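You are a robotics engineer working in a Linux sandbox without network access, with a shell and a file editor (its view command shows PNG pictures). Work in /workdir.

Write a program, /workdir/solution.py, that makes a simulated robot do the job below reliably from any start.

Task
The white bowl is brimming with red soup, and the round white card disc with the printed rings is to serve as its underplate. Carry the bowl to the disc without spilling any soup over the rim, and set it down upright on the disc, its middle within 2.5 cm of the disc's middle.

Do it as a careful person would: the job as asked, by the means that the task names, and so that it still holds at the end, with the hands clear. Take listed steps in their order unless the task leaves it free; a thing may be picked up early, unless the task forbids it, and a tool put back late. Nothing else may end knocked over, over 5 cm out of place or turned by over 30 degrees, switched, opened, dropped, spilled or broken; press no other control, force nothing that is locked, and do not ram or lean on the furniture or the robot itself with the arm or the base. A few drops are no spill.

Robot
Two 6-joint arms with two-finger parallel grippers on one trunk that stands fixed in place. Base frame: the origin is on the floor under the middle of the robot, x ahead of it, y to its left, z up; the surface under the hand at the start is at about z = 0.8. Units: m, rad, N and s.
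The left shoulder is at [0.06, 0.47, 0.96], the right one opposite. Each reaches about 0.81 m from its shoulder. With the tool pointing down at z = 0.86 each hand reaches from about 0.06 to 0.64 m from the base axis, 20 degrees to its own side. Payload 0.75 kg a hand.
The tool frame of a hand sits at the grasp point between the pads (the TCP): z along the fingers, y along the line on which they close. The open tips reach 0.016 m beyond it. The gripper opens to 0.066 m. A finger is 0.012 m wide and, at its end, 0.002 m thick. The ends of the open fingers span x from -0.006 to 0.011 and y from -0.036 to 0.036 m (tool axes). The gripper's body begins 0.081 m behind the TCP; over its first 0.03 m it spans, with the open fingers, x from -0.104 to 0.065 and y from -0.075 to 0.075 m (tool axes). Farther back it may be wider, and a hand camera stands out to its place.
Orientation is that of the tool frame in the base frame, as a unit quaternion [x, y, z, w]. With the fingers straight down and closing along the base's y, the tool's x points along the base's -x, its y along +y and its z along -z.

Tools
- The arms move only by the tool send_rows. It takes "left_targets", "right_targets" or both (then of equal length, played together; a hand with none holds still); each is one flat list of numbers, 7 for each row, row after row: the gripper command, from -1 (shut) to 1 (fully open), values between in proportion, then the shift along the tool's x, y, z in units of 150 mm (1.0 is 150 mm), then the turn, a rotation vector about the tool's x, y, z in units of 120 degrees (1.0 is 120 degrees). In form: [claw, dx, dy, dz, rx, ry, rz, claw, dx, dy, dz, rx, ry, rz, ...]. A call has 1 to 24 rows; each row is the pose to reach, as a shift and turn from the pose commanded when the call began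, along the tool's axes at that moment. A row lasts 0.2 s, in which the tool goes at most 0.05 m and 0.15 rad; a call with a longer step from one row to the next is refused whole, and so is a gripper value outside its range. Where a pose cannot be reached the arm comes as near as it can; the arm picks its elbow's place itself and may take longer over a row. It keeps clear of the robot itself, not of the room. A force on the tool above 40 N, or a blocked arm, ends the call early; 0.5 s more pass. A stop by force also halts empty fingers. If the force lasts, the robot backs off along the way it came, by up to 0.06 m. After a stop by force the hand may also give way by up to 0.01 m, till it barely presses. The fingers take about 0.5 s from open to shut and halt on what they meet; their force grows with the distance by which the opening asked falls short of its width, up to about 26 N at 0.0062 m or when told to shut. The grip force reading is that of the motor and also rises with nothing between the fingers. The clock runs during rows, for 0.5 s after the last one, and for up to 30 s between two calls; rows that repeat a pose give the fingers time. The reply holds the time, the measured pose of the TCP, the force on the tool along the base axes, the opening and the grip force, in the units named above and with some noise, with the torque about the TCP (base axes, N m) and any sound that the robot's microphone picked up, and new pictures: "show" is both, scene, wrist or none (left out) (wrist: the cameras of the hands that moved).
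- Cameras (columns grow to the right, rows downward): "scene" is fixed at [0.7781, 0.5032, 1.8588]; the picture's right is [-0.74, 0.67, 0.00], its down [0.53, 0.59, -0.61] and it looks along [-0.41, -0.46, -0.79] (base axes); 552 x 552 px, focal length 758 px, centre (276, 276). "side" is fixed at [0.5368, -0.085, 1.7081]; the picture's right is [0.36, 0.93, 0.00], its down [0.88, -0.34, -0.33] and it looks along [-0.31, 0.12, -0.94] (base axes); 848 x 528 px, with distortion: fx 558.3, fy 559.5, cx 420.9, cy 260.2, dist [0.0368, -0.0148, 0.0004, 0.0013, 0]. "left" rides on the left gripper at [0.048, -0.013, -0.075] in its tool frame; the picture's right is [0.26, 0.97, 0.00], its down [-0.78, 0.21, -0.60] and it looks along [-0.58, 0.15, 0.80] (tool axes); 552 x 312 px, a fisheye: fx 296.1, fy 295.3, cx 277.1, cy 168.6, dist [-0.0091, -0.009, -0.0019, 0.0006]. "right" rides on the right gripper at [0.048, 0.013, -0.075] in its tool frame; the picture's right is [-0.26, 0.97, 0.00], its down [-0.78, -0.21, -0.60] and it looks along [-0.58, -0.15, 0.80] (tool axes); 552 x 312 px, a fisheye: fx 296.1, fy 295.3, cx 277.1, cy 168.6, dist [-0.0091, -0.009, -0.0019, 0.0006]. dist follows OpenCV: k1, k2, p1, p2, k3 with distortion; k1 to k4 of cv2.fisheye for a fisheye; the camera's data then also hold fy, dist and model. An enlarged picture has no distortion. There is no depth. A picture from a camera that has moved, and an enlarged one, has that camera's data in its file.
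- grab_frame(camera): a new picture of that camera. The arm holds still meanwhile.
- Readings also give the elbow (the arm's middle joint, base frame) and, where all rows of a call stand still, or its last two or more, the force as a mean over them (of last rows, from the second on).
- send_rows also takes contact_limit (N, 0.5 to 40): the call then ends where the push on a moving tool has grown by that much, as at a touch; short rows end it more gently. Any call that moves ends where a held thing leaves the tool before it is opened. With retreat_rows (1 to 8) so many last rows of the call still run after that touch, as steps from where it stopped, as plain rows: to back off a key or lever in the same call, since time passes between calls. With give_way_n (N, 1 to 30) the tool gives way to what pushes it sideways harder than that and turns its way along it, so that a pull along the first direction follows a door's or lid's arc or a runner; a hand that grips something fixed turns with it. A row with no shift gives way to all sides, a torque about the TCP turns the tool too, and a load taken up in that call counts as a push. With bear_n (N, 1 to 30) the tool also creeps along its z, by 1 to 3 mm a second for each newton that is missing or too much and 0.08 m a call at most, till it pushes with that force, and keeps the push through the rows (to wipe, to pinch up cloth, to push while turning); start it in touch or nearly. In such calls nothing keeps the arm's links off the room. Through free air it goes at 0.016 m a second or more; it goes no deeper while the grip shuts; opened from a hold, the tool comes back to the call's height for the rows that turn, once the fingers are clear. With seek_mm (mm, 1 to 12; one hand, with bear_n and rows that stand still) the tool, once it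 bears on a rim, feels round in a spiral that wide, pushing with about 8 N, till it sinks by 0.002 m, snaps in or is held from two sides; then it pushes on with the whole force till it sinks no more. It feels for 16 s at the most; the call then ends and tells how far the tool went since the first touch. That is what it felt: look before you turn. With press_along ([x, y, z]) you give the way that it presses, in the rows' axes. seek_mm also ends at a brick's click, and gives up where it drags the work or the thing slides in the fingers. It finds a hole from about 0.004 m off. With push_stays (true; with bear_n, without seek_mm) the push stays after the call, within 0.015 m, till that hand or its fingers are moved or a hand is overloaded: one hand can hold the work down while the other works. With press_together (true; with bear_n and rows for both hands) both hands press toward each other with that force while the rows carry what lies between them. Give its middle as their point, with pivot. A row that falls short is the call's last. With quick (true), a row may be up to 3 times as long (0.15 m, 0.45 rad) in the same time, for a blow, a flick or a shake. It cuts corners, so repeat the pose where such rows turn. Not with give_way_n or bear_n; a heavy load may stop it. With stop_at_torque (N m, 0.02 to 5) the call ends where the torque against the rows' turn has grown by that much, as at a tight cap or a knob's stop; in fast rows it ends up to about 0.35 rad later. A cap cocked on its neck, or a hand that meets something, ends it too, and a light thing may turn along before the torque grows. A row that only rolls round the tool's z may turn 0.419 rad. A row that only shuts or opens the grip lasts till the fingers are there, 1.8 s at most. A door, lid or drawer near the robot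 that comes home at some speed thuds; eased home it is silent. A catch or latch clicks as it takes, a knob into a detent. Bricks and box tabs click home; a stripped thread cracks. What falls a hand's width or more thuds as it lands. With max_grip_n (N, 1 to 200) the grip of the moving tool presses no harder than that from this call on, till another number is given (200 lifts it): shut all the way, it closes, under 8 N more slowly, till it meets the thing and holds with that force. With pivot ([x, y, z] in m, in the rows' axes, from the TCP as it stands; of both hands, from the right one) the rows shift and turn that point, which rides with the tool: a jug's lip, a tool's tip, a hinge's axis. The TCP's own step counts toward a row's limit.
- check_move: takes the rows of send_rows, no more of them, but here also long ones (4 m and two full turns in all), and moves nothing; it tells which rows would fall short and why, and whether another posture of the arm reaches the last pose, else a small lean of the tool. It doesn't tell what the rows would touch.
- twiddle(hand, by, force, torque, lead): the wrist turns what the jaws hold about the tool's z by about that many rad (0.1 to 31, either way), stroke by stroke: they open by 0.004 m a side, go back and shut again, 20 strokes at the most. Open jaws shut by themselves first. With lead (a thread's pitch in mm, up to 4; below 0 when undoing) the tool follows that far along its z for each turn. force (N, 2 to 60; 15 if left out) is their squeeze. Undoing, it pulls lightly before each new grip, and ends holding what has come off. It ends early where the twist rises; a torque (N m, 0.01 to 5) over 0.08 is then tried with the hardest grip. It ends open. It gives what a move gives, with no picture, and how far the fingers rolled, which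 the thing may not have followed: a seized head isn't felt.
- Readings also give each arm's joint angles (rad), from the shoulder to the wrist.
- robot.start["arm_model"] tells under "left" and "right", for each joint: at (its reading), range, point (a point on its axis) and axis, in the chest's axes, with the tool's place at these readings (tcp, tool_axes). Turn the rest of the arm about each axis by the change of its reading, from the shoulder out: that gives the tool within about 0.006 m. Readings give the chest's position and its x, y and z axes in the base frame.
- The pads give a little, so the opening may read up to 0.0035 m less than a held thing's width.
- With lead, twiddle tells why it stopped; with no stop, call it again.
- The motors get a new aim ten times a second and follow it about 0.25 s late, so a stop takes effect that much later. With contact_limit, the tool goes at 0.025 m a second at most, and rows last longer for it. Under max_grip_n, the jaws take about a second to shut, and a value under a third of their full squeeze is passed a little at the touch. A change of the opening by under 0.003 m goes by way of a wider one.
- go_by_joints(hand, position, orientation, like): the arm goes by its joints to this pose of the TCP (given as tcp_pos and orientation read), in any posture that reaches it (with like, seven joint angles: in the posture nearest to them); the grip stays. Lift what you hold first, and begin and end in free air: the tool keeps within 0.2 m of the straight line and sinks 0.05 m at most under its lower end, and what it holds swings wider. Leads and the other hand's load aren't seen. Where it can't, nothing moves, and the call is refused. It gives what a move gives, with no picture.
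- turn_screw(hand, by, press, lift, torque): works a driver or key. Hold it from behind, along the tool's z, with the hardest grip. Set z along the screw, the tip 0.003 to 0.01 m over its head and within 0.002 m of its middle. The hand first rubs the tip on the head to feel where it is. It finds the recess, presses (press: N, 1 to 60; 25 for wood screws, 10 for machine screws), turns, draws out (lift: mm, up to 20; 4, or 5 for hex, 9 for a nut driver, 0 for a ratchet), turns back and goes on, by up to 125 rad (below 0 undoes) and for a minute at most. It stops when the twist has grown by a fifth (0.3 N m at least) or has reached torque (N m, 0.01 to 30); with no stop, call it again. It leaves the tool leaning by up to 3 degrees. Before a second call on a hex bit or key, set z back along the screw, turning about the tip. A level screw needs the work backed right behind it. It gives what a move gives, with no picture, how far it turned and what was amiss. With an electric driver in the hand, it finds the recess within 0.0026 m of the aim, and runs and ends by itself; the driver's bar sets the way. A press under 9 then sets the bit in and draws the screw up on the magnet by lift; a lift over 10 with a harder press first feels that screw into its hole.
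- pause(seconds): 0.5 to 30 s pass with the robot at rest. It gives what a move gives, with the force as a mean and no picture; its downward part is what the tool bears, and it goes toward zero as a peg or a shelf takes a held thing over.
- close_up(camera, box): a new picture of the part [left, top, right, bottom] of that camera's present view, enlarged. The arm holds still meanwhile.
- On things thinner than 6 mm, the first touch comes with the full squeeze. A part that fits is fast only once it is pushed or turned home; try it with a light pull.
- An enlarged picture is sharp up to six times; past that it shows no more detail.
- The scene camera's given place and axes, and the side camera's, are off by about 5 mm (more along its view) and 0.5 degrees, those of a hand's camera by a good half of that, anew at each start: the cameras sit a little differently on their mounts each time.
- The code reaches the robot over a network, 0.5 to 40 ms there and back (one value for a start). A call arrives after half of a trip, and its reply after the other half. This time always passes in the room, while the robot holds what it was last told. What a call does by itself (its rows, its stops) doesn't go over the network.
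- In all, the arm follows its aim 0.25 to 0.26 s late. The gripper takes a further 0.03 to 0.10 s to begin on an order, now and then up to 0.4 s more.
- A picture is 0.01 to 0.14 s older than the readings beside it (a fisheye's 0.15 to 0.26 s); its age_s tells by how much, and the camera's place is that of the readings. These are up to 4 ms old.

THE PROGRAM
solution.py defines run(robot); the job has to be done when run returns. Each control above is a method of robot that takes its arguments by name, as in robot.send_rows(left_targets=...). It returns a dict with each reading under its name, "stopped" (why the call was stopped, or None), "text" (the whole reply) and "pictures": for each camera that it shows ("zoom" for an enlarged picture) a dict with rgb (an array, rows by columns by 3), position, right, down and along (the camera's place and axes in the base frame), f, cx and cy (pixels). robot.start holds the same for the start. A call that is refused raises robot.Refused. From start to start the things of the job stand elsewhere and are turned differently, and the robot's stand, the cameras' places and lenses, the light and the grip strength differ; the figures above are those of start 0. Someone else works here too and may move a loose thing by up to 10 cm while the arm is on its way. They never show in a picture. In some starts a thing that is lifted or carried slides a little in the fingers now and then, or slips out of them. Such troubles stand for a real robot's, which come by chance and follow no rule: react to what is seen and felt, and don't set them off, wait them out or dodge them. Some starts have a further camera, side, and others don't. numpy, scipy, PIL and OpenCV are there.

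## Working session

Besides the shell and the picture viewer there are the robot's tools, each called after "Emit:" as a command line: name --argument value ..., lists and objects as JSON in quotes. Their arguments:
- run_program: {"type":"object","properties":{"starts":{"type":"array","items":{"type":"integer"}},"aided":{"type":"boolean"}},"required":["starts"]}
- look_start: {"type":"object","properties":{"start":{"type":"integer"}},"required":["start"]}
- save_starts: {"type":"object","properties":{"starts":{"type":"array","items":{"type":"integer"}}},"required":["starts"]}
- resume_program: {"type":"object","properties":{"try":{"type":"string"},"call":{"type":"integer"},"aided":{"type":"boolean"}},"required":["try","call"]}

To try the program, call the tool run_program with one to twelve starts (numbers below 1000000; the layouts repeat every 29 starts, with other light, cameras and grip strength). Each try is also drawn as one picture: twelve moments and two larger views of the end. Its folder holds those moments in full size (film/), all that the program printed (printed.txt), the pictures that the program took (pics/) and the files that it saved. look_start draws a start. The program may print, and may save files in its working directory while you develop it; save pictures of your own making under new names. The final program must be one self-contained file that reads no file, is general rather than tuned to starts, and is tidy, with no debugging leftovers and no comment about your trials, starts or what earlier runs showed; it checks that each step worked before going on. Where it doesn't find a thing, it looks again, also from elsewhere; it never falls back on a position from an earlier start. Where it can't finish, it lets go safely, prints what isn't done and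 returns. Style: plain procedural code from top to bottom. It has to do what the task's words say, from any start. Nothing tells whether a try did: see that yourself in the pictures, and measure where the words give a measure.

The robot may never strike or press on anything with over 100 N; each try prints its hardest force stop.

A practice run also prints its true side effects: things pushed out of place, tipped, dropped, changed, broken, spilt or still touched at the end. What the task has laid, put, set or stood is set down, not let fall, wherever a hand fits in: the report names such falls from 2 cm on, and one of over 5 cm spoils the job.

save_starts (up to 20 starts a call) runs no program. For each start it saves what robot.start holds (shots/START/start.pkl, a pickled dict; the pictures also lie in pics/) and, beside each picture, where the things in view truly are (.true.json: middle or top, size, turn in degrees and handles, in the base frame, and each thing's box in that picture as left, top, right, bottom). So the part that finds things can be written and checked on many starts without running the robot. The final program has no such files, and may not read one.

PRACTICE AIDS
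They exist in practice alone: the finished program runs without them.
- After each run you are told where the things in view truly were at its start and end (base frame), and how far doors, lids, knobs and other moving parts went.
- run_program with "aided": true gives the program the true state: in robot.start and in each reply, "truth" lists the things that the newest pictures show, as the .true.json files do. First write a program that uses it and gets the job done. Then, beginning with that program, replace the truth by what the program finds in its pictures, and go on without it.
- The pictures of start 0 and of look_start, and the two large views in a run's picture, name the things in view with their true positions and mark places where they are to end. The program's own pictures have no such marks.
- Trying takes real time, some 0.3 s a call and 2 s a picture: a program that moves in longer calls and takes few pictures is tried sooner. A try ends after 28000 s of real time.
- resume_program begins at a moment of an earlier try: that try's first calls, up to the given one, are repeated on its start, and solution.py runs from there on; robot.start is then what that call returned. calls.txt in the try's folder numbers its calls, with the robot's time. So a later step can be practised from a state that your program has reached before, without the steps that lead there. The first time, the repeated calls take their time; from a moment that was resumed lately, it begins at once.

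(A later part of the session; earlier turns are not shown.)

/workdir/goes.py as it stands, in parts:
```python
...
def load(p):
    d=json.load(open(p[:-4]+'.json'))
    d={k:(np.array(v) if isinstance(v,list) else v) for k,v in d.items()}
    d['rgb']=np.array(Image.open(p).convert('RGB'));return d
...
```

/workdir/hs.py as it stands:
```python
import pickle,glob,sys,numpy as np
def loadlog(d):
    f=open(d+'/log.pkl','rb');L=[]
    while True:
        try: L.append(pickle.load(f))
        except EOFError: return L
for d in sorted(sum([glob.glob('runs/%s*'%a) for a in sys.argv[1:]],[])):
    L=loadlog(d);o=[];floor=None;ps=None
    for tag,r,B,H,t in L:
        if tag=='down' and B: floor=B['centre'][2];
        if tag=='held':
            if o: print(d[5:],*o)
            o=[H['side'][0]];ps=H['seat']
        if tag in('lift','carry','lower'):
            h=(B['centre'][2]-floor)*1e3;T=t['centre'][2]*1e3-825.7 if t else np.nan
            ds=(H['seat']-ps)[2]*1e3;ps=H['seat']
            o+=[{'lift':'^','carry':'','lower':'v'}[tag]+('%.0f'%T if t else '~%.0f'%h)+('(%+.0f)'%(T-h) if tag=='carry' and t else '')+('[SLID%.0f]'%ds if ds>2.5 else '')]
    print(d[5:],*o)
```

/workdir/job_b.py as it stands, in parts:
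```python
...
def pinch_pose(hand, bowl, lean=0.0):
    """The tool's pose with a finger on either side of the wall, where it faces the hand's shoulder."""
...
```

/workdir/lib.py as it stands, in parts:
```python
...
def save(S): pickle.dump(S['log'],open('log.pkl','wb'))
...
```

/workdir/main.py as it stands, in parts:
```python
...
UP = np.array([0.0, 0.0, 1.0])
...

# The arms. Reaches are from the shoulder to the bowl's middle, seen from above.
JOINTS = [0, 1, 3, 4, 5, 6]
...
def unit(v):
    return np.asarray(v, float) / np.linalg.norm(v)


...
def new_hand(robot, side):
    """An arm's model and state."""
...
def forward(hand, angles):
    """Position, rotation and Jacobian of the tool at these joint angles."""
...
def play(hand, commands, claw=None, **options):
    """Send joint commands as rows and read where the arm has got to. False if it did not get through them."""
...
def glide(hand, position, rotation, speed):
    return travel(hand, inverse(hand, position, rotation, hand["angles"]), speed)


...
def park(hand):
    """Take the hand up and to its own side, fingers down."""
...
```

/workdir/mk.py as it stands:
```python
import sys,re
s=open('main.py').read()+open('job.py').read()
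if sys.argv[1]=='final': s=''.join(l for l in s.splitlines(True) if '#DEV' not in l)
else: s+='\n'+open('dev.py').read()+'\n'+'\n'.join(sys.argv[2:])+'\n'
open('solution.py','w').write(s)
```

```bash
cd /workdir; python3 hs.py 038; python3 sm.py 038; cat > sw.py <<'E'
import pickle,glob,sys,numpy as np
def loadp(p):
    f=open(p,'rb');L=[]
    while True:
        try: L.append(pickle.load(f))
        except EOFError: return L
if __name__=='__main__':
  lim=float(sys.argv[1])
  for d in sorted(sum([glob.glob('runs/%s*'%a) for a in sys.argv[2:]],[])):
    print(d)
    for s in loadp(d+'/sweeps.pkl'):
        D=np.degrees
        if not s['loaded'] or D(s['end'][2])>lim: continue
        w=D(s['goal']-s['begin']);g=D(s['end']-s['begin']);j=D(s['j1']-s['j0'])[[0,1,3,4,5,6]];l=D(s['lag']);e=D(s['command']-s['end'])
        print('%s t%3.0f el%.0f z%.1f | sh w%+d want%5.2f got%5.2f(%5.2f) lag%5.2f>%5.2f | el w%+d want%5.2f got%5.2f(%5.2f) lag%5.2f>%5.2f | wr want%5.2f got%5.2f lag%5.2f| F%s %s'%(s['side'][0],s['t'],D(s['end'][2]),s['z']*1e3,s['ways'][1],w[1],g[1],j[1],l[1],e[1],s['ways'][2],w[2],g[2],j[2],l[2],e[2],w[4],g[4],e[4],s['F'].round().astype(int),'' if s['done'] else 'STOP'))
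E
python3 sw.py 58 038_start75 | head -60
```

```text
038_start17 r ^0 ^1 ^2 ^5 ^5 7(-0) 8(+1) 8(+0) v4 v0 v0 v0
038_start17 l ^0 ^0 ^1 ^2 ^4 ^7 8(-0) 6(-0) 8(-1) 2(-1) ^8 1(-1) ^7 6(-1) 5(-1) v1 v1 v2
038_start46 r ^0 ^1 ^2 ^4 ^1[SLID11] v0 v0 v0
038_start46 r ^0 ^1 ^3 ^6 ^9 4(+1) ^9 6(+1) 2(+0)[SLID6] ^7 v2 v0 v0 v0
038_start46 l ^3 ^4 1(-1) ^3 0(+0)[SLID14] v1 v0
038_start46 l ^0 ^0 ^0 ^2 ^2 ^6 0(-0) ^9 2(+0) ^7 7(+0) 7(-0) 5(-1) 5(-0) v2 v1 v1
038_start68 r ^0 ^1 ^3 ^6 ^9 12(+4) 11(+3) 10(+3) 11(+4) 10(+4) 11(+4) 13(+5) 11(+5) 15(+5) v11 v6 v1 v1 v1
038_start74 l ^2 ^2 ^5 ^7 ^10 5(+1) ^14 2(+1) ^7 v2 v2 v2
038_start75 r ^0 ^1 ^6 3(+1) ^10 7(+1) 8(+2) v3 v0 v0 v0
038_start75 l ^0 ^0 ^0 ^0 ^2 ^5 10(-0) 6(-0) 7(-0) 9(-1) 1(+0)[SLID7] ^1 ^1 ^2 ^4 v2 v1 v1
038_start75 l ^2 ^2 ^2 ^2 ^2 ^5 ^5 ^3 ^6 ^7 ^9 5(+2) ^1 ^1 ^1 ^1 ^1 ^1 ^2 ^2 ^2 ^2 ^3 ^3 ^3 ^3 ^3 ^4 ^4 ^4 ^4 ^4 ^4 ^5 ^5 ^4 ^5 ^5 ^5 20(+3) 14(+2) v8 v6 v2 v2 v1
038_start79 l ^1 ^4 ^7 8(+2) 8(+2) 10(+2) 6(+2) 6(+1) 7(+2) 11(+2) 6(+2) v2 v1 v1
038_start17 t-2/1 l-1/0 h0/1 [r op3.4/33 cx0.0 el83] t-1/2 l0/2 h0/1 [l op3.4/33 cx3.6 el73] esttilt1.2 Fmax25 elmin35 nmin34/24 tilt1 z1..8 downs2 plan*2 miss 172.3,169.9,2.8
038_start46 t-1/0 l0/1 h-2/1 [r op3.7/25 cx1.2 el83] t0/1 l-1/4 h0/1 [r op3.6/25 cx1.8 el83] t1/1 l2/1 h0/1 [l op3.8/25 cx1.5 el71] t0/1 l-1/0 h0/1 [l op4.1/25 cx5.9 el59] esttilt2.7 Fmax32 elmin26 nmin26/19 tilt3 z0..7 downs7 STOPPED*2 refits*2 GRIP GAVE*3 plan*3 miss 174.1,174.8,162.9,100.9,3.4
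038_start68 t4/6 l4/0 h0/1 [r op3.6/33 cx9.1 el121] esttilt1.2 Fmax23 elmin45 nmin24/21 tilt2 z10..15 downs2 refits*2 plan*1 miss 257.3,2.0
038_start74 t-2/1 l-3/2 h-1/3 [l op3.4/32 cx5.4 el62] esttilt2.5 Fmax30 elmin53 nmin18/41 tilt2 z2..5 downs2 STOPPED*1 refits*1 plan*1 miss 63.9,2.2
038_start75 t-3/2 l-1/1 h0/1 [r op3.7/33 cx-0.8 el82] t0/0 l1/0 h0/1 [l op3.6/33 cx2.4 el73] t-5/4 l0/1 h0/0 [l op3.6/33 cx5.4 el40] esttilt9.0 Fmax32 elmin35 nmin14/24 tilt7 z1..20 downs3 STOPPED*28 refits*19 GRIP GAVE*1 plan*3 FOLLOWED*2 miss 173.9,169.5,27.5,4.3
038_start79 t3/1 l0/2 h1/1 [l op4.7/33 cx0.1 el59] esttilt0.9 Fmax34 elmin39 nmin32/33 tilt2 z6..11 downs1 STOPPED*1 plan*1 miss 254.0,2.7
runs/038_start75
l t147 el56 z847.9 | sh w+1 want 3.63 got 4.07( 4.01) lag-0.36>-0.81 | el w-1 want-7.19 got-8.24(-8.14) lag-0.74> 0.31 | wr want 3.56 got 4.59 lag-0.93| F[-17  15  -3] 
l t152 el51 z875.7 | sh w-1 want-0.00 got-0.21(-0.11) lag-2.86>-2.66 | el w-1 want-5.49 got-4.95(-5.10) lag 0.31>-0.24 | wr want 5.50 got 4.77 lag-0.20| F[ -7   6 -10] 
l t154 el50 z849.8 | sh w+1 want 3.04 got 2.83( 2.69) lag-0.75>-0.53 | el w+1 want-0.56 got-0.35(-0.17) lag 0.13>-0.08 | wr want-2.10 got-2.53 lag-0.36| F[-1  0  2] 
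l t159 el45 z880.1 | sh w-1 want-0.01 got-0.28(-0.23) lag-2.60>-2.33 | el w-1 want-5.19 got-5.39(-5.61) lag-0.36>-0.16 | wr want 5.20 got 5.62 lag-0.38| F[-13   9 -10] 
l t161 el44 z847.5 | sh w+1 want 3.16 got 3.53( 3.50) lag-0.45>-0.82 | el w+1 want 0.19 got-0.59(-0.52) lag 0.04> 0.82 | wr want-3.31 got-2.64 lag-1.28| F[-22  16   1] 
l t165 el44 z847.6 | sh w-1 want-0.41 got 0.12( 0.00) lag-2.44>-2.96 | el w-1 want 0.00 got-0.25( 0.00) lag 0.31> 0.56 | wr want 0.97 got 0.18 lag 0.01| F[12 -9 -6] 
l t168 el44 z848.1 | sh w-1 want-0.41 got-0.22(-0.06) lag-2.96>-3.15 | el w-1 want 0.00 got 0.23(-0.06) lag 0.56> 0.34 | wr want 0.96 got 0.70 lag 0.28| F[ 24 -20  -8] 
l t171 el44 z849.4 | sh w-1 want-0.34 got-0.27(-0.23) lag-3.15>-3.22 | el w-1 want 0.00 got 0.15( 0.00) lag 0.34> 0.19 | wr want 0.57 got 0.98 lag-0.13| F[10 -8 -9] 
l t174 el44 z852.5 | sh w-1 want-0.35 got-0.14( 0.00) lag-3.22>-3.44 | el w-1 want 0.00 got-0.32(-0.40) lag 0.19> 0.51 | wr want 0.63 got 0.97 lag-0.47| F[ 14 -11  -9] 
l t177 el44 z849.4 | sh w+1 want 0.53 got 0.17( 0.17) lag-1.12>-0.76 | el w+1 want-0.01 got 0.55( 0.57) lag 0.94> 0.38 | wr want-1.76 got-2.01 lag-0.85| F[-8  6  0] 
l t180 el44 z848.6 | sh w+1 want 0.32 got 0.38( 0.23) lag-0.76>-0.82 | el w+1 want-0.00 got-0.59(-0.29) lag 0.38> 0.97 | wr want-0.41 got 0.18 lag-1.44| F[-18  14   1] 
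l t183 el44 z847.3 | sh w+1 want 0.30 got 0.04( 0.00) lag-0.82>-0.56 | el w+1 want-0.00 got 0.33( 0.40) lag 0.97> 0.64 | wr want-0.30 got-1.19 lag-0.55| F[ 15 -13   8] 
l t229 el40 z850.4 | sh w-1 want-0.36 got-0.11( 0.00) lag-1.67>-1.93 | el w-1 want 0.00 got-0.25(-0.40) lag 0.83> 1.08 | wr want 0.74 got 1.66 lag-0.83| F[-16  12  -6] 
l t232 el39 z850.8 | sh w-1 want-0.30 got-0.09( 0.00) lag-1.93>-2.14 | el w-1 want 0.00 got 0.13( 0.00) lag 1.08> 0.95 | wr want 0.29 got-0.04 lag-0.49| F[ 0 -3 -4] 
l t235 el40 z850.7 | sh w-1 want-0.28 got-0.14(-0.11) lag-2.14>-2.28 | el w-1 want 0.00 got 0.30( 0.11) lag 0.95> 0.64 | wr want 0.22 got-0.11 lag-0.16| F[ 4 -4 -3] 
l t238 el39 z851.1 | sh w-1 want-0.30 got-0.04( 0.00) lag-2.28>-2.54 | el w-1 want 0.00 got-0.02( 0.00) lag 0.64> 0.67 | wr want 0.29 got 0.32 lag-0.18| F[ 7 -6 -6] 
l t241 el39 z851.7 | sh w-1 want-0.28 got 0.02(-0.11) lag-2.54>-2.84 | el w-1 want 0.00 got-0.19(-0.11) lag 0.67> 0.86 | wr want 0.17 got 0.60 lag-0.61| F[-5  3 -9] 
l t244 el39 z854.7 | sh w-1 want-0.17 got-0.20(-0.11) lag-2.84>-2.80 | el w-1 want-0.00 got 0.05(-0.29) lag 0.86> 0.80 | wr want-0.53 got-0.73 lag-1.15| F[-10   8  -8] 
l t247 el39 z854.4 | sh w-1 want-0.14 got 0.13( 0.00) lag-2.80>-3.06 | el w-1 want-0.00 got 0.01( 0.29) lag 0.80> 0.79 | wr want-0.71 got-0.82 lag-1.04| F[-3  3 -9] 
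l t250 el40 z853.5 | sh w-1 want-0.29 got 0.01(-0.06) lag-3.06>-3.37 | el w-1 want 0.00 got 0.12( 0.29) lag 0.79> 0.67 | wr want 0.26 got 0.65 lag-0.82| F[ 7 -4 -9] 
l t252 el40 z854.8 | sh w-1 want-0.13 got-0.11( 0.00) lag-3.37>-3.38 | el w-1 want-0.00 got 0.23( 0.11) lag 0.67> 0.44 | wr want-0.70 got-1.04 lag-0.93| F[10 -6 -8] 
l t256 el39 z856.6 | sh w-1 want-0.29 got 0.01( 0.00) lag-3.38>-3.67 | el w-1 want 0.00 got-0.31(-0.11) lag 0.44> 0.75 | wr want 0.23 got 0.46 lag-0.84| F[  6  -5 -10] 
l t258 el39 z857.9 | sh w-1 want-0.28 got-0.11( 0.00) lag-3.67>-3.84 | el w-1 want 0.00 got 0.04( 0.00) lag 0.75> 0.72 | wr want 0.21 got 0.23 lag-0.86| F[  5  -4 -11] 
l t263 el34 z895.0 | sh w-1 want-0.01 got-0.50(-0.40) lag-3.84>-3.35 | el w-1 want-5.05 got-5.84(-5.90) lag 0.32> 1.11 | wr want 4.80 got 5.14 lag-1.20| F[ -8   4 -10] 
l t266 el35 z854.6 | sh w+1 want 3.02 got 3.22( 3.04) lag-0.95>-1.15 | el w+1 want 0.78 got 1.23( 1.60) lag 1.13> 0.68 | wr want-3.10 got-3.40 lag-0.99| F[-27  20  -4] 
l t269 el35 z853.5 | sh w-1 want-0.27 got 0.12( 0.11) lag-3.41> 0.00 | el w-1 want 0.00 got-0.10(-0.06) lag 0.68> 0.00 | wr want 0.17 got 0.36 lag 0.00| F[-28  20  -5] STOP
l t272 el36 z851.1 | sh w-1 want-0.29 got-0.54(-0.29) lag-3.41> 0.00 | el w-1 want 0.00 got 0.99( 0.57) lag 0.68> 0.00 | wr want 0.29 got-0.56 lag 0.00| F[-28  21  -5] STOP
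l t274 el36 z850.5 | sh w-1 want-0.29 got-0.27(-0.17) lag-3.41> 0.00 | el w-1 want 0.00 got 0.56( 0.52) lag 0.68> 0.00 | wr want 0.29 got-0.47 lag 0.00| F[-27  20  -4] STOP
l t277 el38 z849.5 | sh w-1 want-0.38 got-0.53(-0.52) lag-3.41> 0.00 | el w-1 want 0.00 got 1.05( 1.15) lag 0.68> 0.00 | wr want 0.84 got-0.71 lag 0.00| F[-26  19  -4] STOP
l t279 el39 z849.3 | sh w-1 want-0.38 got-0.44(-0.29) lag-3.41> 0.00 | el w-1 want 0.00 got 0.90( 0.74) lag 0.68> 0.00 | wr want 0.83 got-0.73 lag 0.00| F[-24  18  -4] STOP
l t281 el40 z849.4 | sh w-1 want-0.46 got-0.58(-0.63) lag-3.41> 0.00 | el w-1 want 0.00 got 1.18( 1.26) lag 0.68> 0.00 | wr want 1.28 got-0.88 lag 0.00| F[-12  10  -2] STOP
l t283 el41 z849.4 | sh w-1 want-0.50 got-0.48(-0.40) lag-3.41> 0.00 | el w-1 want 0.01 got 0.99( 0.63) lag 0.68> 0.00 | wr want 1.48 got-0.77 lag 0.00| F[-23  17  -2] STOP
l t286 el41 z849.5 | sh w-1 want-0.58 got-0.44(-0.29) lag-3.41> 0.00 | el w-1 want 0.01 got 0.82( 0.52) lag 0.68> 0.00 | wr want 1.97 got-0.30 lag 0.00| F[-22  17  -2] STOP
l t288 el42 z849.2 | sh w-1 want-0.57 got-0.51(-0.63) lag-3.41> 0.00 | el w-1 want 0.01 got 1.00( 1.32) lag 0.68> 0.00 | wr want 1.92 got-0.79 lag 0.00| F[-22  17  -3] STOP
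l t293 el43 z849.2 | sh w-1 want-0.65 got-0.20(-0.29) lag-3.41> 0.00 | el w-1 want 0.01 got 0.40( 0.52) lag 0.68> 0.00 | wr want 2.36 got-0.38 lag 0.00| F[-26  19  -4] STOP
l t298 el43 z849.1 | sh w-1 want-0.69 got-0.21(-0.11) lag-3.41> 0.00 | el w-1 want 0.01 got 0.41( 0.29) lag 0.68> 0.00 | wr want 2.54 got-0.44 lag 0.00| F[-22  17  -4] STOP
l t302 el44 z848.7 | sh w-1 want-0.77 got-0.47(-0.29) lag-3.41> 0.00 | el w-1 want 0.01 got 1.04( 0.69) lag 0.68> 0.00 | wr want 2.99 got-1.14 lag 0.00| F[-19  13  -4] STOP
l t307 el45 z848.7 | sh w-1 want-0.87 got-0.45(-0.52) lag-3.41> 0.00 | el w-1 want 0.01 got 0.90( 1.03) lag 0.68> 0.00 | wr want 3.57 got-0.55 lag 0.00| F[-20  14  -3] STOP
l t312 el46 z848.8 | sh w-1 want-0.89 got-0.45(-0.63) lag-3.41> 0.00 | el w-1 want 0.01 got 0.91( 1.09) lag 0.68> 0.00 | wr want 3.66 got-0.71 lag 0.00| F[-19  15  -2] STOP
l t317 el46 z848.9 | sh w-1 want-0.93 got-0.28(-0.11) lag-3.41> 0.00 | el w-1 want 0.01 got 0.60( 0.29) lag 0.68> 0.00 | wr want 3.90 got-0.56 lag 0.00| F[-19  14  -3] STOP
l t322 el47 z849.2 | sh w-1 want-0.98 got-0.61(-0.57) lag-3.41> 0.00 | el w-1 want 0.01 got 1.20( 1.20) lag 0.68> 0.00 | wr want 4.16 got-0.80 lag 0.00| F[-19  14  -3] STOP
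l t327 el47 z849.2 | sh w-1 want-1.02 got-0.33(-0.23) lag-3.41> 0.00 | el w-1 want 0.01 got 0.64( 0.40) lag 0.68> 0.00 | wr want 4.36 got-0.31 lag 0.00| F[-21  16  -4] STOP
l t332 el48 z849.5 | sh w-1 want-1.01 got-0.30(-0.40) lag-3.41> 0.00 | el w-1 want 0.01 got 0.56( 0.57) lag 0.68> 0.00 | wr want 4.36 got-0.29 lag 0.00| F[-24  18  -4] STOP
l t337 el48 z849.2 | sh w-1 want-1.02 got-0.11(-0.23) lag-3.41> 0.00 | el w-1 want 0.01 got 0.41( 0.52) lag 0.68> 0.00 | wr want 4.39 got-0.78 lag 0.00| F[-15  12  -2] STOP
l t342 el49 z849.3 | sh w-1 want-0.55 got-0.53(-0.52) lag-3.41> 0.00 | el w-1 want 0.01 got 1.11( 1.03) lag 0.68> 0.00 | wr want 2.45 got-0.87 lag 0.00| F[-16  12  -3] STOP
l t347 el49 z850.0 | sh w-1 want-0.58 got-0.33(-0.29) lag-3.41> 0.00 | el w-1 want 0.01 got 0.48( 0.52) lag 0.68> 0.00 | wr want 2.60 got 0.01 lag 0.00| F[-25  18  -4] STOP
l t351 el50 z849.3 | sh w-1 want-0.57 got-0.43(-0.40) lag-3.41> 0.00 | el w-1 want 0.01 got 1.10( 1.03) lag 0.68> 0.00 | wr want 2.52 got-1.41 lag 0.00| F[-15  12  -3] STOP
l t357 el51 z849.5 | sh w-1 want-0.64 got-0.20(-0.29) lag-3.41> 0.00 | el w-1 want 0.01 got 0.42( 0.69) lag 0.68> 0.00 | wr want 2.91 got-0.42 lag 0.00| F[-7  5 -2] STOP
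l t363 el52 z849.6 | sh w-1 want-0.67 got-0.57(-0.52) lag-3.41> 0.00 | el w-1 want 0.01 got 0.91( 1.03) lag 0.68> 0.00 | wr want 3.02 got 0.15 lag 0.00| F[-12  10  -3] STOP
l t368 el52 z849.9 | sh w-1 want-0.61 got-0.29(-0.23) lag-3.41> 0.00 | el w-1 want 0.01 got 0.58( 0.40) lag 0.68> 0.00 | wr want 2.75 got-0.49 lag 0.00| F[-13   9  -2] STOP
l t373 el53 z850.0 | sh w-1 want-0.63 got-0.27(-0.29) lag-3.41> 0.00 | el w-1 want 0.01 got 0.50( 0.40) lag 0.68> 0.00 | wr want 2.86 got-0.24 lag 0.00| F[-15  12  -3] STOP
l t378 el53 z850.3 | sh w-1 want-0.63 got-0.31(-0.23) lag-3.41> 0.00 | el w-1 want 0.01 got 0.55( 0.34) lag 0.68> 0.00 | wr want 2.87 got-0.29 lag 0.00| F[-15  12  -4] STOP
l t386 el45 z895.4 | sh w-1 want-0.01 got-0.86(-0.92) lag-3.41>-2.56 | el w-1 want-9.45 got-7.57(-7.73) lag 0.68>-1.20 | wr want11.67 got10.17 lag 0.51| F[  6  -5 -12] 
l t389 el44 z868.6 | sh w+1 want 4.44 got 3.00( 3.04) lag-0.89> 0.55 | el w+1 want-1.90 got-1.10(-0.97) lag 0.15>-0.64 | wr want 0.15 got 0.29 lag 0.01| F[-22  16  -3] 
l t393 el38 z899.6 | sh w-1 want-0.01 got-0.12(-0.11) lag-2.22>-2.11 | el w-1 want-5.73 got-5.67(-5.61) lag-0.94>-1.01 | wr want 5.91 got 5.57 lag 0.35| F[ -4   1 -12] 
l t396 el37 z863.5 | sh w+1 want 3.91 got 4.13( 4.18) lag 0.28> 0.07 | el w+1 want-0.09 got-1.04(-1.20) lag-0.68> 0.27 | wr want-3.29 got-3.25 lag-0.26| F[ 4 -1  1] 
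l t400 el38 z858.3 | sh w+1 want 0.18 got 0.27( 0.34) lag 0.07>-0.02 | el w+1 want 0.00 got 0.14( 0.11) lag 0.27> 0.13 | wr want 0.39 got 0.94 lag-0.23| F[-14  12  -3] 
l t403 el37 z855.1 | sh w+1 want 0.38 got 0.54( 0.46) lag-0.02>-0.18 | el w+1 want-0.00 got-0.37(-0.29) lag 0.13> 0.50 | wr want-0.79 got-0.75 lag-0.63| F[-27  22  -5] 
l t406 el37 z851.4 | sh w+1 want 0.30 got 0.41( 0.52) lag-0.18>-0.28 | el w+1 want-0.00 got-0.09(-0.29) lag 0.50> 0.59 | wr want-0.36 got-0.23 lag-0.76| F[-16  12  -2] 
```

```bash
cd /workdir; cat > sw2.py <<'E'
import glob,sys,numpy as np,matplotlib
matplotlib.use('Agg');import matplotlib.pyplot as plt
from sw import loadp
D=np.degrees
ds=sorted(sum([glob.glob('runs/%s*'%a) for a in sys.argv[1:]],[]))
fig,ax=plt.subplots(3,len(ds),figsize=(3.2*len(ds),9),squeeze=False)
for k,d in enumerate(ds):
    L=[s for s in loadp(d+'/sweeps.pkl') if s['done']]
    for s in L:
        g=D(s['end']-s['begin']);e=D(s['command']-s['end']);el=D(s['end'][2])
        m='o' if s['side']=='left' else 's'
        for row,j in((0,2),(1,1),(2,4)):
            if abs(g[j])>1.0:
                c='b' if g[j]<0 else 'r'
                ax[row,k].plot(el,e[j],m,color=c,mfc=c if s['loaded'] else 'none',ms=5)
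    ax[0,k].set_title(d[5:]);ax[0,k].set_ylim(-2,2);ax[1,k].set_ylim(-4,1.5);ax[2,k].set_ylim(-2,2)
    for a in ax[:,k]: a.grid();a.set_xlim(20,130)
ax[0,0].set_ylabel('elbow');ax[1,0].set_ylabel('shoulder');ax[2,0].set_ylabel('wrist')
plt.tight_layout();plt.savefig('v/sw.png',dpi=80)
E
python3 sw2.py 038
```

```text
Traceback (most recent call last):
  File "/workdir/sw2.py", line 1, in <module>
    import glob,sys,numpy as np,matplotlib
ModuleNotFoundError: No module named 'matplotlib'
```

View /workdir/v/sw.png

```text
The path /workdir/v/sw.png does not exist. Please provide a valid path.
```

```bash
cd /workdir; cat > plot.py <<'E'
from PIL import Image,ImageDraw
import numpy as np
class Fig:
    def __init__(s,r,c,w=270,h=240): s.w,s.h=w,h;s.im=Image.new('RGB',(c*w,r*h),'white');s.d=ImageDraw.Draw(s.im);s.L={}
    def ax(s,r,c,xl,yl,dx,dy,title=''):
        s.L[r,c]=(xl,yl)
        for x in np.arange(np.ceil(xl[0]/dx)*dx,xl[1],dx): s.d.line([s.p(r,c,x,yl[0]),s.p(r,c,x,yl[1])],fill='#ddd');s.d.text(s.p(r,c,x,yl[0]),'%g'%x,fill='k' and 'black')
        for y in np.arange(np.ceil(yl[0]/dy)*dy,yl[1],dy): s.d.line([s.p(r,c,xl[0],y),s.p(r,c,xl[1],y)],fill='#888' if abs(y)<1e-9 else '#ddd');a=s.p(r,c,xl[0],y);s.d.text((a[0]-22,a[1]-5),'%g'%y,fill='black')
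        s.d.text((c*s.w+40,r*s.h),title,fill='black')
    def p(s,r,c,x,y):
        xl,yl=s.L[r,c];return (c*s.w+25+(x-xl[0])/(xl[1]-xl[0])*(s.w-30),r*s.h+s.h-14-(np.clip(y,*yl)-yl[0])/(yl[1]-yl[0])*(s.h-26))
    def pt(s,r,c,x,y,col,fill=True,sq=False,z=3):
        a,b=s.p(r,c,x,y);(s.d.rectangle if sq else s.d.ellipse)([a-z,b-z,a+z,b+z],outline=col,fill=col if fill else None)
    def ln(s,r,c,X,Y,col): s.d.line([s.p(r,c,x,y) for x,y in zip(X,Y)],fill=col)
E
cat > sw2.py <<'E'
import glob,sys,numpy as np
from plot import Fig
from sw import loadp
D=np.degrees
ds=sorted(sum([glob.glob('runs/%s*'%a) for a in sys.argv[1:]],[]))
F=Fig(3,len(ds))
for k,d in enumerate(ds):
    for row,(nm,yl) in enumerate((('elbow',(-2,2)),('shoulder',(-4,1.5)),('wrist',(-2,2)))): F.ax(row,k,(20,130),yl,20,1,d[5:]+' '+nm)
    for s in loadp(d+'/sweeps.pkl'):
        if not s['done']: continue
        g=D(s['end']-s['begin']);e=D(s['command']-s['end']);el=D(s['end'][2])
        for row,j in((0,2),(1,1),(2,4)):
            if abs(g[j])>1.0: F.pt(row,k,el,e[j],'blue' if g[j]<0 else 'red',s['loaded'],s['side']=='right')
F.im.save('v/sw.png')
E
python3 sw2.py 038
```

```text
(no output)
```

View /workdir/v/sw.png

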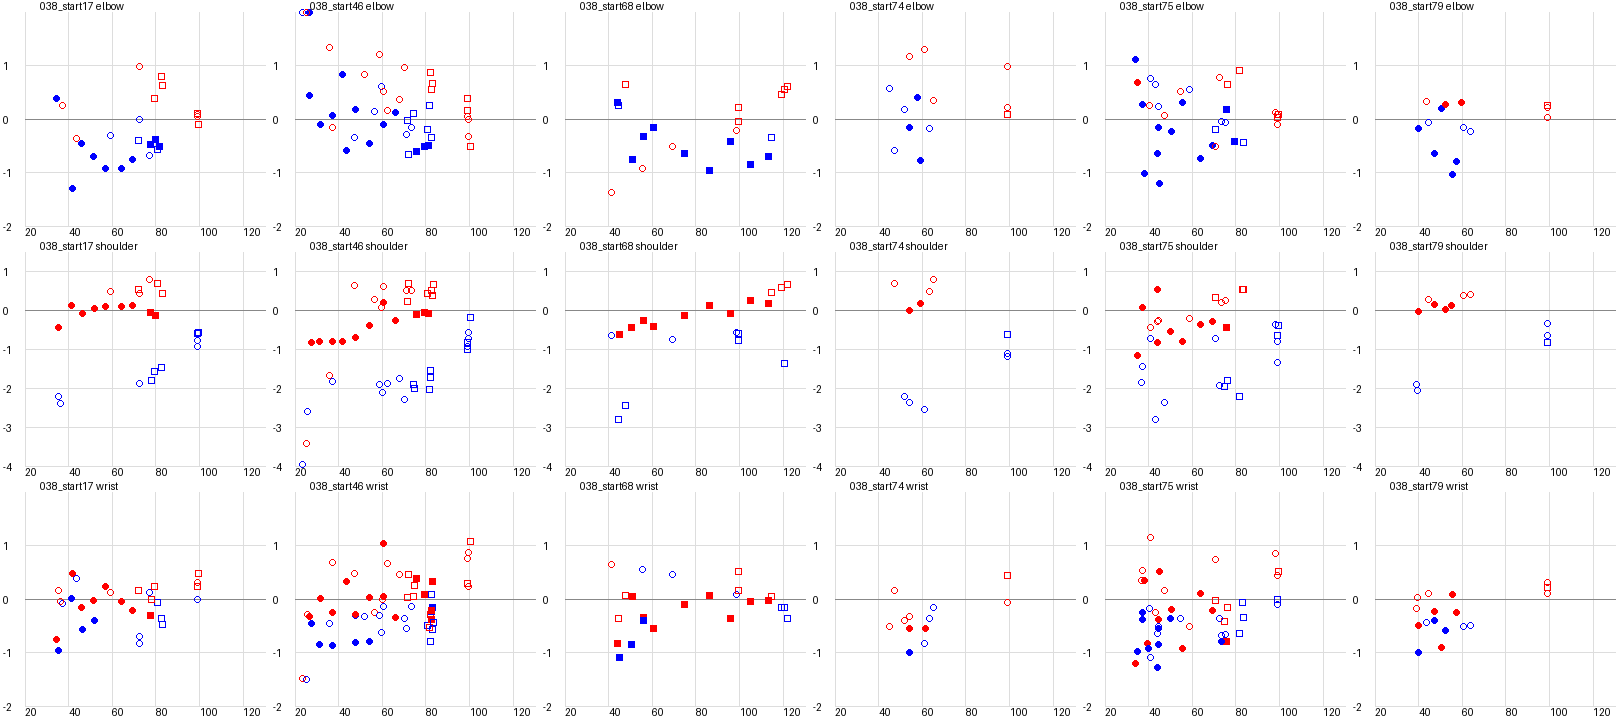

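```bash
cd /workdir; cat > sw3.py <<'E'
import glob,sys,numpy as np,final_b as S
from plot import Fig
from sw import loadp
D=np.degrees
ds=sorted(sum([glob.glob('runs/%s*'%a) for a in sys.argv[1:]],[]))
F=Fig(3,len(ds))
for k,d in enumerate(ds):
    for row,(nm,xl,yl) in enumerate((('elbow',(-2,2),(-4,4)),('shoulder',(-4,1.5),(-10,5)),('wrist',(-2,2),(-1,1)))): F.ax(row,k,xl,yl,1,(yl[1]-yl[0])/ (4 if row!=1 else 3),d[5:]+' '+nm)
    for tag,r,B,H,t in loadp(d+'/log.pkl'):
        n=H['side'];J=S.forward(H,H['angles'])[2]
        tau=-J.T@np.r_[r[n+'_contact_force'],r[n+'_ft_torque']];e=D(H['command']-H['angles']);el=D(H['angles'][2])
        for row,j in((0,2),(1,1),(2,4)):
            F.pt(row,k,e[j],tau[j],'red' if el<45 else 'green' if el<60 else 'blue',H['loaded'],n=='right',2)
F.im.save('v/sw.png')
E
python3 sw3.py 038
```

```text
(no output)
```

View /workdir/v/sw.png

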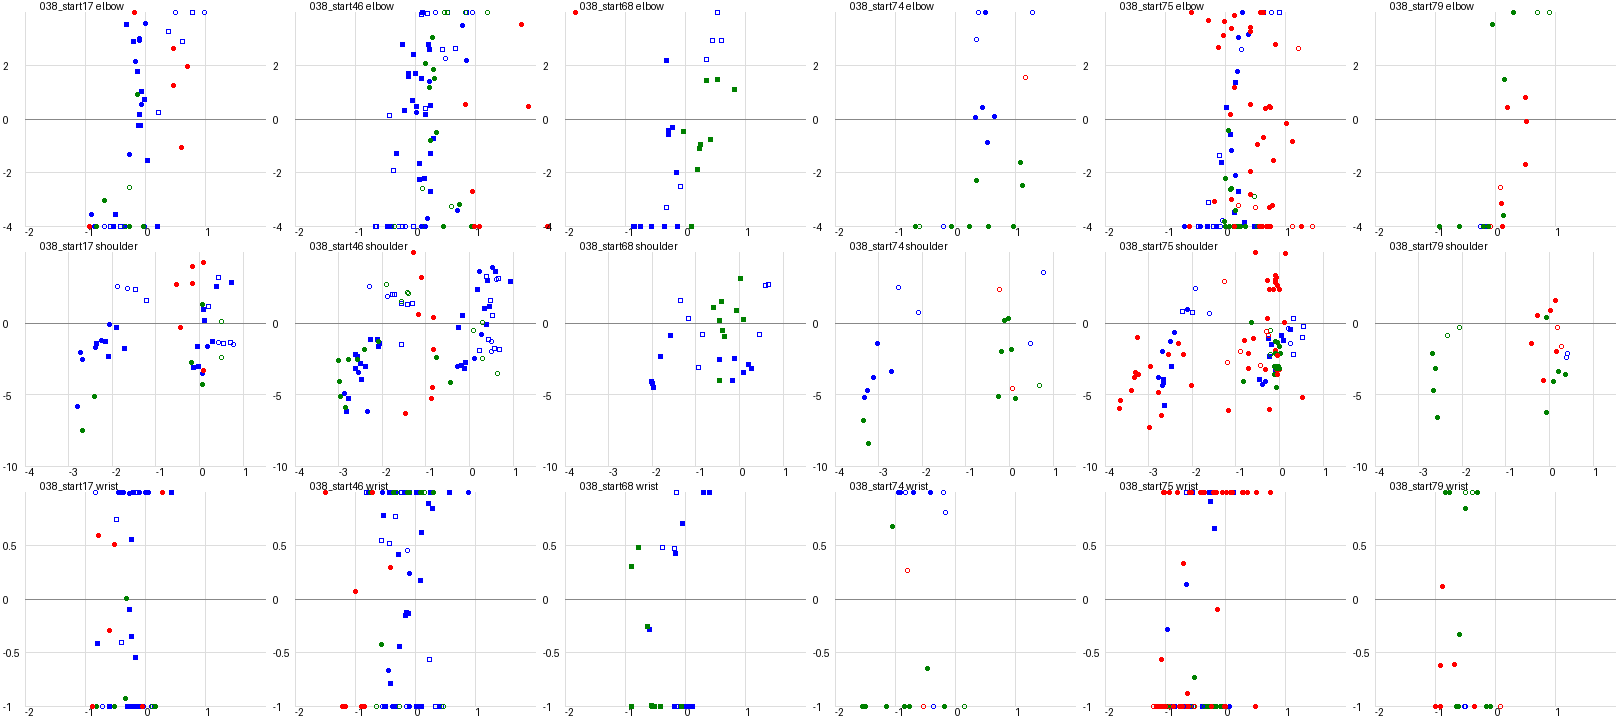

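```bash
cd /workdir; cat > x1.py <<'E'

def run(robot):
    D=np.degrees;R=np.radians
    H=new_hand(robot,'left');park(H)
    bowl={'centre':np.array([0.61,0.06,0.93]),'normal':UP}
    glide(H,*pinch_pose(H,bowl),0.13)
    def show(tag,ok=True):
        r=H['reply'];j=D(np.array(r['left_joint angles'])[JOINTS]);F=np.array(r['left_contact_force']);out=unit(np.r_[(H['position']-H['shoulder'])[:2],0])
        print('%-6s cmd'%tag,D(H['command'])[[1,2,4]].round(2),'ik',D(H['angles'])[[1,2,4]].round(2),'j',j[[1,2,4]].round(2),'j3 %.2f'%D(r['left_joint angles'][2]),'e',D(H['command']-H['angles'])[[1,2,4]].round(2),'Fr %.0f Fz %.0f'%(F@out,F[2]),'' if ok else 'STOP')
    def go(tag,ds,de,dw,n=6):
        c=H['command'];d=R([0,ds,de,0,dw,0])
        ok=play(H,[c+d*(1-np.cos(np.pi*i/n))/2 for i in range(1,n+1)]+[c+d]);show(tag,ok)
    show('begin')
    go('up',-1,-1,1)
    for i in range(5):
        go('shup',-6,0,4);go('shdn',6,0,-4)
    for i in range(3):
        go('elup',0,-6,6);go('eldn',0,6,-6)
    for i in range(3):
        go('elup',-2,-5,5);go('shdn',5,0.7,-3);go('back',-3,4.3,-2)
    go('shup',-3,0,0)
    for i in range(10): go('e-',0,-0.15,0,2)
    for i in range(12): go('e+',0,0.15,0,2)
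    print(H['reply']['text'])
E
python3 mk.py dev "$(cat x1.py)"
```

```text
(no output)
```

Emit:
run_program --starts '[17]'

```text
start 17: the program ran to its end; ended at 93 s after 54 calls; force stops 0; side effects: none; picture: runs/039_start17/film.png
truly, at the start (base frame, m): bead bowl middle [0.518, -0.089, 0.826], turned -76.0 degrees; braiding disc middle [0.629, 0.045, 0.801], turned -89.0 degrees
truly, at the end (base frame, m): bead bowl middle [0.518, -0.089, 0.826], turned -76.0 degrees; braiding disc middle [0.629, 0.045, 0.801], turned -89.0 degrees; gift box lid middle [0.595, 0.305, 0.824], turned -86.0 degrees; tweezers middle [0.762, 0.107, 0.803], turned -90.0 degrees; dip dish middle [0.705, 0.25, 0.815], turned -90.0 degrees; tweezer leg middle [0.773, 0.109, 0.803], turned to -0.0 degrees (shut 0.0, open 8.0); gift box middle [0.595, 0.305, 0.815], turned -86.0 degrees; head pin bag middle [0.781, 0.055, 0.803], turned -90.0 degrees; crimp tube packet middle [0.753, -0.018, 0.804], turned -90.0 degrees; crimp bead packet middle [0.745, -0.096, 0.802], turned -90.0 degrees; copper wire reel middle [0.69, 0.335, 0.81], turned -90.0 degrees; eye pin bag middle [0.768, -0.158, 0.801], turned -90.0 degrees; cord hank middle [0.807, -0.149, 0.807], turned -90.0 degrees; green zip bag middle [0.812, -0.159, 0.807], turned -90.0 degrees; resin pendant middle [0.663, 0.423, 0.803], turned -30.0 degrees; button pack middle [0.907, -0.055, 0.809], turned -90.0 degrees
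truly, parts that move: tweezer leg turns from 0 (shut) to 8 (open) degrees: -0 at the start, -0 to -0 on the way, -0 at the end; curing lamp tray slides from 0 (shut) to 95 (open) mm: 0 at the start, 0 to 0 on the way, 0 at the end; dark bracelet first link turns from 0 (shut) to 100 (open) degrees: 0 at the start, 0 to 0 on the way, 0 at the end
-1.45  1.22 -0.92] Fr -2 Fz -2 
e-     cmd [50.94 28.89 79.87] ik [52.3  27.99 80.45] j [52.6  27.27 80.9 ] j3 0.00 e [-1.36  0.9  -0.58] Fr 24 Fz 5 
e-     cmd [50.94 28.74 79.87] ik [52.24 28.13 80.37] j [52.6  27.27 80.79] j3 0.00 e [-1.3   0.61 -0.5 ] Fr 21 Fz 4 
e+     cmd [50.94 28.89 79.87] ik [52.39 28.34 80.25] j [52.71 27.67 80.62] j3 0.00 e [-1.46  0.54 -0.39] Fr 26 Fz 5 
e+     cmd [50.94 29.04 79.87] ik [52.56 28.63 80.07] j [52.71 28.42 80.21] j3 0.00 e [-1.62  0.41 -0.21] Fr 10 Fz -2 
e+     cmd [50.94 29.19 79.87] ik [52.43 29.09 79.85] j [52.71 28.48 80.21] j3 0.00 e [-1.49  0.1   0.02] Fr 30 Fz 5 
e+     cmd [50.94 29.34 79.87] ik [52.55 28.88 80.09] j [52.71 28.59 80.21] j3 0.00 e [-1.61  0.46 -0.22] Fr 28 Fz 4 
e+     cmd [50.94 29.49 79.87] ik [52.34 29.71 79.72] j [52.6  29.11 80.1 ] j3 0.00 e [-1.4  -0.22  0.15] Fr -2 Fz -6 
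e+     cmd [50.94 29.64 79.87] ik [52.58 29.73 79.83] j [52.71 29.51 79.93] j3 0.00 e [-1.64 -0.09  0.04] Fr 34 Fz 4 
e+     cmd [50.94 29.79 79.87] ik [52.41 29.79 80.1 ] j [52.6  29.39 80.27] j3 0.00 e [-1.47  0.   -0.23] Fr -10 Fz -7 
e+     cmd [50.94 29.94 79.87] ik [52.22 30.07 79.84] j [52.6  29.28 80.27] j3 0.00 e [-1.28 -0.13  0.03] Fr 6 Fz -2 
e+     cmd [50.94 30.09 79.87] ik [52.29 30.9  79.36] j [52.6  30.19 79.81] j3 0.00 e [-1.35 -0.81  0.5 ] Fr 18 Fz -1 
e+     cmd [50.94 30.24 79.87] ik [52.41 28.44 81.13] j [52.43 28.42 81.07] j3 0.00 e [-1.48  1.8  -1.26] Fr -20 Fz -8 
e+     cmd [50.94 30.39 79.87] ik [52.27 29.75 80.38] j [52.48 29.22 80.67] j3 0.00 e [-1.34  0.64 -0.51] Fr 24 Fz 5 
e+     cmd [50.94 30.54 79.87] ik [52.34 30.29 80.03] j [52.6  29.79 80.27] j3 0.00 e [-1.4   0.25 -0.16] Fr 28 Fz 4 
clock: 92.7
left_tcp_pos: [0.5656, 0.0922, 0.9441]
left_orientation: [-0.442, 0.885, -0.134, 0.069]
left_contact_force: [22.9, -16.1, 4.4]
left_ft_torque: [0.29, 0.3, -0.02]
left_opening: 0.0659
left_finger_force: 0.1
left_joint angles: [0.642, 0.918, 0.0, 0.52, -0.002, 1.401, 1.569]
left_elbow: [0.2832, 0.3056, 1.0947]
right_tcp_pos: [0.3321, -0.1213, 1.0009]
right_orientation: [-0.002, 1.0, -0.005, -0.002]
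right_contact_force: [-0.3, 0.1, 0.4]
right_ft_torque: [0.0, 0.05, 0.05]
right_opening: 0.0663
right_finger_force: 0.1
right_joint angles: [0.909, 0.302, 0.0, 1.363, -0.002, 1.489, 0.906]
right_elbow: [0.1505, -0.3546, 1.2265]
left joints allow a turn about the tool's z of: [4.538, -1.396]
chest position: [0.0001, -0.0002, 0.9602]
chest axes: [[1.0, 0.0, 0.0], [0.0, 1.0, 0.0], [0.0, 0.0, 1.0]]
```

```bash
cd /workdir; cp final_b.py solution.py; cut -c1-170 runs/039_start17/printed.txt | head -48
```

```text
begin  cmd [54.94 31.24 78.87] ik [54.84 30.29 79.76] j [54.89 30.08 79.81] j3 0.00 e [ 0.1   0.95 -0.89] Fr -8 Fz 2 
up     cmd [53.94 30.24 79.87] ik [55.17 29.46 80.3 ] j [55.12 29.62 80.21] j3 0.00 e [-1.24  0.78 -0.43] Fr 4 Fz -1 
shup   cmd [47.94 30.24 83.87] ik [50.4  29.57 84.29] j [50.59 29.11 84.51] j3 0.00 e [-2.46  0.67 -0.42] Fr 24 Fz -1 
shdn   cmd [53.94 30.24 79.87] ik [53.54 30.07 79.87] j [53.8  29.39 80.21] j3 0.00 e [ 0.4   0.17 -0.  ] Fr 6 Fz 6 
shup   cmd [47.94 30.24 83.87] ik [50.05 30.04 84.02] j [50.08 30.02 84.  ] j3 0.00 e [-2.11  0.2  -0.15] Fr 36 Fz 5 
shdn   cmd [53.94 30.24 79.87] ik [53.11 30.96 79.52] j [53.29 30.48 79.7 ] j3 0.00 e [ 0.83 -0.72  0.34] Fr 7 Fz 6 
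shup   cmd [47.94 30.24 83.87] ik [50.53 29.58 84.51] j [50.59 29.39 84.51] j3 0.00 e [-2.59  0.66 -0.64] Fr 2 Fz -7 
shdn   cmd [53.94 30.24 79.87] ik [53.63 30.22 79.94] j [53.69 30.19 79.93] j3 0.00 e [ 0.3   0.02 -0.07] Fr 7 Fz 6 
shup   cmd [47.94 30.24 83.87] ik [50.23 29.94 84.24] j [50.42 29.68 84.4 ] j3 0.00 e [-2.29  0.3  -0.37] Fr 13 Fz -4 
shdn   cmd [53.94 30.24 79.87] ik [53.64 29.93 80.23] j [53.8  29.62 80.39] j3 0.00 e [ 0.3   0.31 -0.36] Fr -13 Fz 0 
shup   cmd [47.94 30.24 83.87] ik [50.37 29.8  84.25] j [50.42 29.68 84.28] j3 0.00 e [-2.43  0.44 -0.38] Fr 6 Fz -5 
shdn   cmd [53.94 30.24 79.87] ik [53.31 30.94 79.55] j [53.57 30.31 79.93] j3 0.00 e [ 0.62 -0.7   0.32] Fr -33 Fz -5 
elup   cmd [53.94 24.24 85.87] ik [53.32 25.4  85.28] j [53.69 24.58 85.71] j3 0.00 e [ 0.62 -1.16  0.59] Fr -20 Fz -5 
eldn   cmd [53.94 30.24 79.87] ik [54.06 29.85 80.15] j [54.37 29.22 80.5 ] j3 0.00 e [-0.12  0.39 -0.28] Fr 12 Fz 5 
elup   cmd [53.94 24.24 85.87] ik [53.51 24.62 85.77] j [53.69 24.29 85.89] j3 0.00 e [ 0.43 -0.38  0.1 ] Fr -29 Fz -6 
eldn   cmd [53.94 30.24 79.87] ik [54.34 29.82 80.15] j [54.37 29.62 80.27] j3 0.00 e [-0.4   0.42 -0.28] Fr 14 Fz 4 
elup   cmd [53.94 24.24 85.87] ik [53.85 23.91 86.03] j [53.97 23.61 86.17] j3 0.00 e [ 0.08  0.32 -0.16] Fr -29 Fz -5 
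eldn   cmd [53.94 30.24 79.87] ik [54.5  29.47 80.43] j [54.72 28.99 80.67] j3 0.00 e [-0.56  0.77 -0.56] Fr 8 Fz 4 
elup   cmd [51.94 25.24 84.87] ik [53.66 24.76 85.23] j [54.09 23.78 85.77] j3 0.00 e [-1.72  0.48 -0.36] Fr 27 Fz 4 
shdn   cmd [56.94 25.94 81.87] ik [56.22 26.77 81.37] j [56.61 26.01 81.82] j3 0.00 e [ 0.71 -0.83  0.5 ] Fr 7 Fz 6 
back   cmd [53.94 30.24 79.87] ik [56.06 30.29 79.82] j [56.32 29.79 80.1 ] j3 0.00 e [-2.12 -0.05  0.05] Fr 38 Fz 1 
elup   cmd [51.94 25.24 84.87] ik [53.87 24.94 85.14] j [54.2  24.18 85.6 ] j3 0.00 e [-1.93  0.3  -0.27] Fr -7 Fz -6 
shdn   cmd [56.94 25.94 81.87] ik [57.83 23.63 83.38] j [57.98 23.2  83.59] j3 0.00 e [-0.89  2.3  -1.51] Fr -19 Fz -2 
back   cmd [53.94 30.24 79.87] ik [56.7  29.01 80.83] j [57.01 28.3  81.19] j3 0.00 e [-2.76  1.23 -0.96] Fr 3 Fz -6 
elup   cmd [51.94 25.24 84.87] ik [53.84 23.08 86.21] j [54.2  22.29 86.57] j3 0.00 e [-1.9   2.16 -1.34] Fr 3 Fz -1 
shdn   cmd [56.94 25.94 81.87] ik [56.97 25.55 82.21] j [57.18 25.1  82.39] j3 0.00 e [-0.04  0.39 -0.34] Fr 9 Fz 5 
back   cmd [53.94 30.24 79.87] ik [56.13 30.07 80.08] j [56.38 29.62 80.39] j3 0.00 e [-2.19  0.17 -0.21] Fr 38 Fz 1 
shup   cmd [50.94 30.24 79.87] ik [53.27 28.72 80.94] j [53.51 28.19 81.19] j3 0.00 e [-2.33  1.52 -1.07] Fr 22 Fz 1 
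e-     cmd [50.94 30.09 79.87] ik [53.36 28.94 80.78] j [53.51 28.71 80.9 ] j3 0.00 e [-2.42  1.15 -0.91] Fr 20 Fz -1 
e-     cmd [50.94 29.94 79.87] ik [52.98 30.04 79.9 ] j [53.   29.91 79.98] j3 0.00 e [-2.04 -0.1  -0.03] Fr 37 Fz 3 
e-     cmd [50.94 29.79 79.87] ik [52.76 29.21 80.42] j [52.83 28.99 80.5 ] j3 0.00 e [-1.82  0.57 -0.56] Fr -10 Fz -8 
e-     cmd [50.94 29.64 79.87] ik [52.51 29.65 79.98] j [52.88 28.88 80.5 ] j3 0.00 e [-1.58 -0.01 -0.11] Fr 21 Fz 2 
e-     cmd [50.94 29.49 79.87] ik [52.49 29.37 80.28] j [52.83 28.82 80.62] j3 0.00 e [-1.55  0.12 -0.41] Fr -10 Fz -8 
e-     cmd [50.94 29.34 79.87] ik [52.4  29.   80.22] j [52.71 28.42 80.67] j3 0.00 e [-1.46  0.34 -0.35] Fr -12 Fz -7 
e-     cmd [50.94 29.19 79.87] ik [52.43 28.21 80.62] j [52.71 27.62 81.02] j3 0.00 e [-1.49  0.98 -0.75] Fr 24 Fz 6 
e-     cmd [50.94 29.04 79.87] ik [52.39 27.82 80.79] j [52.6  27.27 81.07] j3 0.00 e [-1.45  1.22 -0.92] Fr -2 Fz -2 
e-     cmd [50.94 28.89 79.87] ik [52.3  27.99 80.45] j [52.6  27.27 80.9 ] j3 0.00 e [-1.36  0.9  -0.58] Fr 24 Fz 5 
e-     cmd [50.94 28.74 79.87] ik [52.24 28.13 80.37] j [52.6  27.27 80.79] j3 0.00 e [-1.3   0.61 -0.5 ] Fr 21 Fz 4 
e+     cmd [50.94 28.89 79.87] ik [52.39 28.34 80.25] j [52.71 27.67 80.62] j3 0.00 e [-1.46  0.54 -0.39] Fr 26 Fz 5 
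e+     cmd [50.94 29.04 79.87] ik [52.56 28.63 80.07] j [52.71 28.42 80.21] j3 0.00 e [-1.62  0.41 -0.21] Fr 10 Fz -2 
e+     cmd [50.94 29.19 79.87] ik [52.43 29.09 79.85] j [52.71 28.48 80.21] j3 0.00 e [-1.49  0.1   0.02] Fr 30 Fz 5 
e+     cmd [50.94 29.34 79.87] ik [52.55 28.88 80.09] j [52.71 28.59 80.21] j3 0.00 e [-1.61  0.46 -0.22] Fr 28 Fz 4 
e+     cmd [50.94 29.49 79.87] ik [52.34 29.71 79.72] j [52.6  29.11 80.1 ] j3 0.00 e [-1.4  -0.22  0.15] Fr -2 Fz -6 
e+     cmd [50.94 29.64 79.87] ik [52.58 29.73 79.83] j [52.71 29.51 79.93] j3 0.00 e [-1.64 -0.09  0.04] Fr 34 Fz 4 
e+     cmd [50.94 29.79 79.87] ik [52.41 29.79 80.1 ] j [52.6  29.39 80.27] j3 0.00 e [-1.47  0.   -0.23] Fr -10 Fz -7 
e+     cmd [50.94 29.94 79.87] ik [52.22 30.07 79.84] j [52.6  29.28 80.27] j3 0.00 e [-1.28 -0.13  0.03] Fr 6 Fz -2 
e+     cmd [50.94 30.09 79.87] ik [52.29 30.9  79.36] j [52.6  30.19 79.81] j3 0.00 e [-1.35 -0.81  0.5 ] Fr 18 Fz -1 
e+     cmd [50.94 30.24 79.87] ik [52.41 28.44 81.13] j [52.43 28.42 81.07] j3 0.00 e [-1.48  1.8  -1.26] Fr -20 Fz -8 
```

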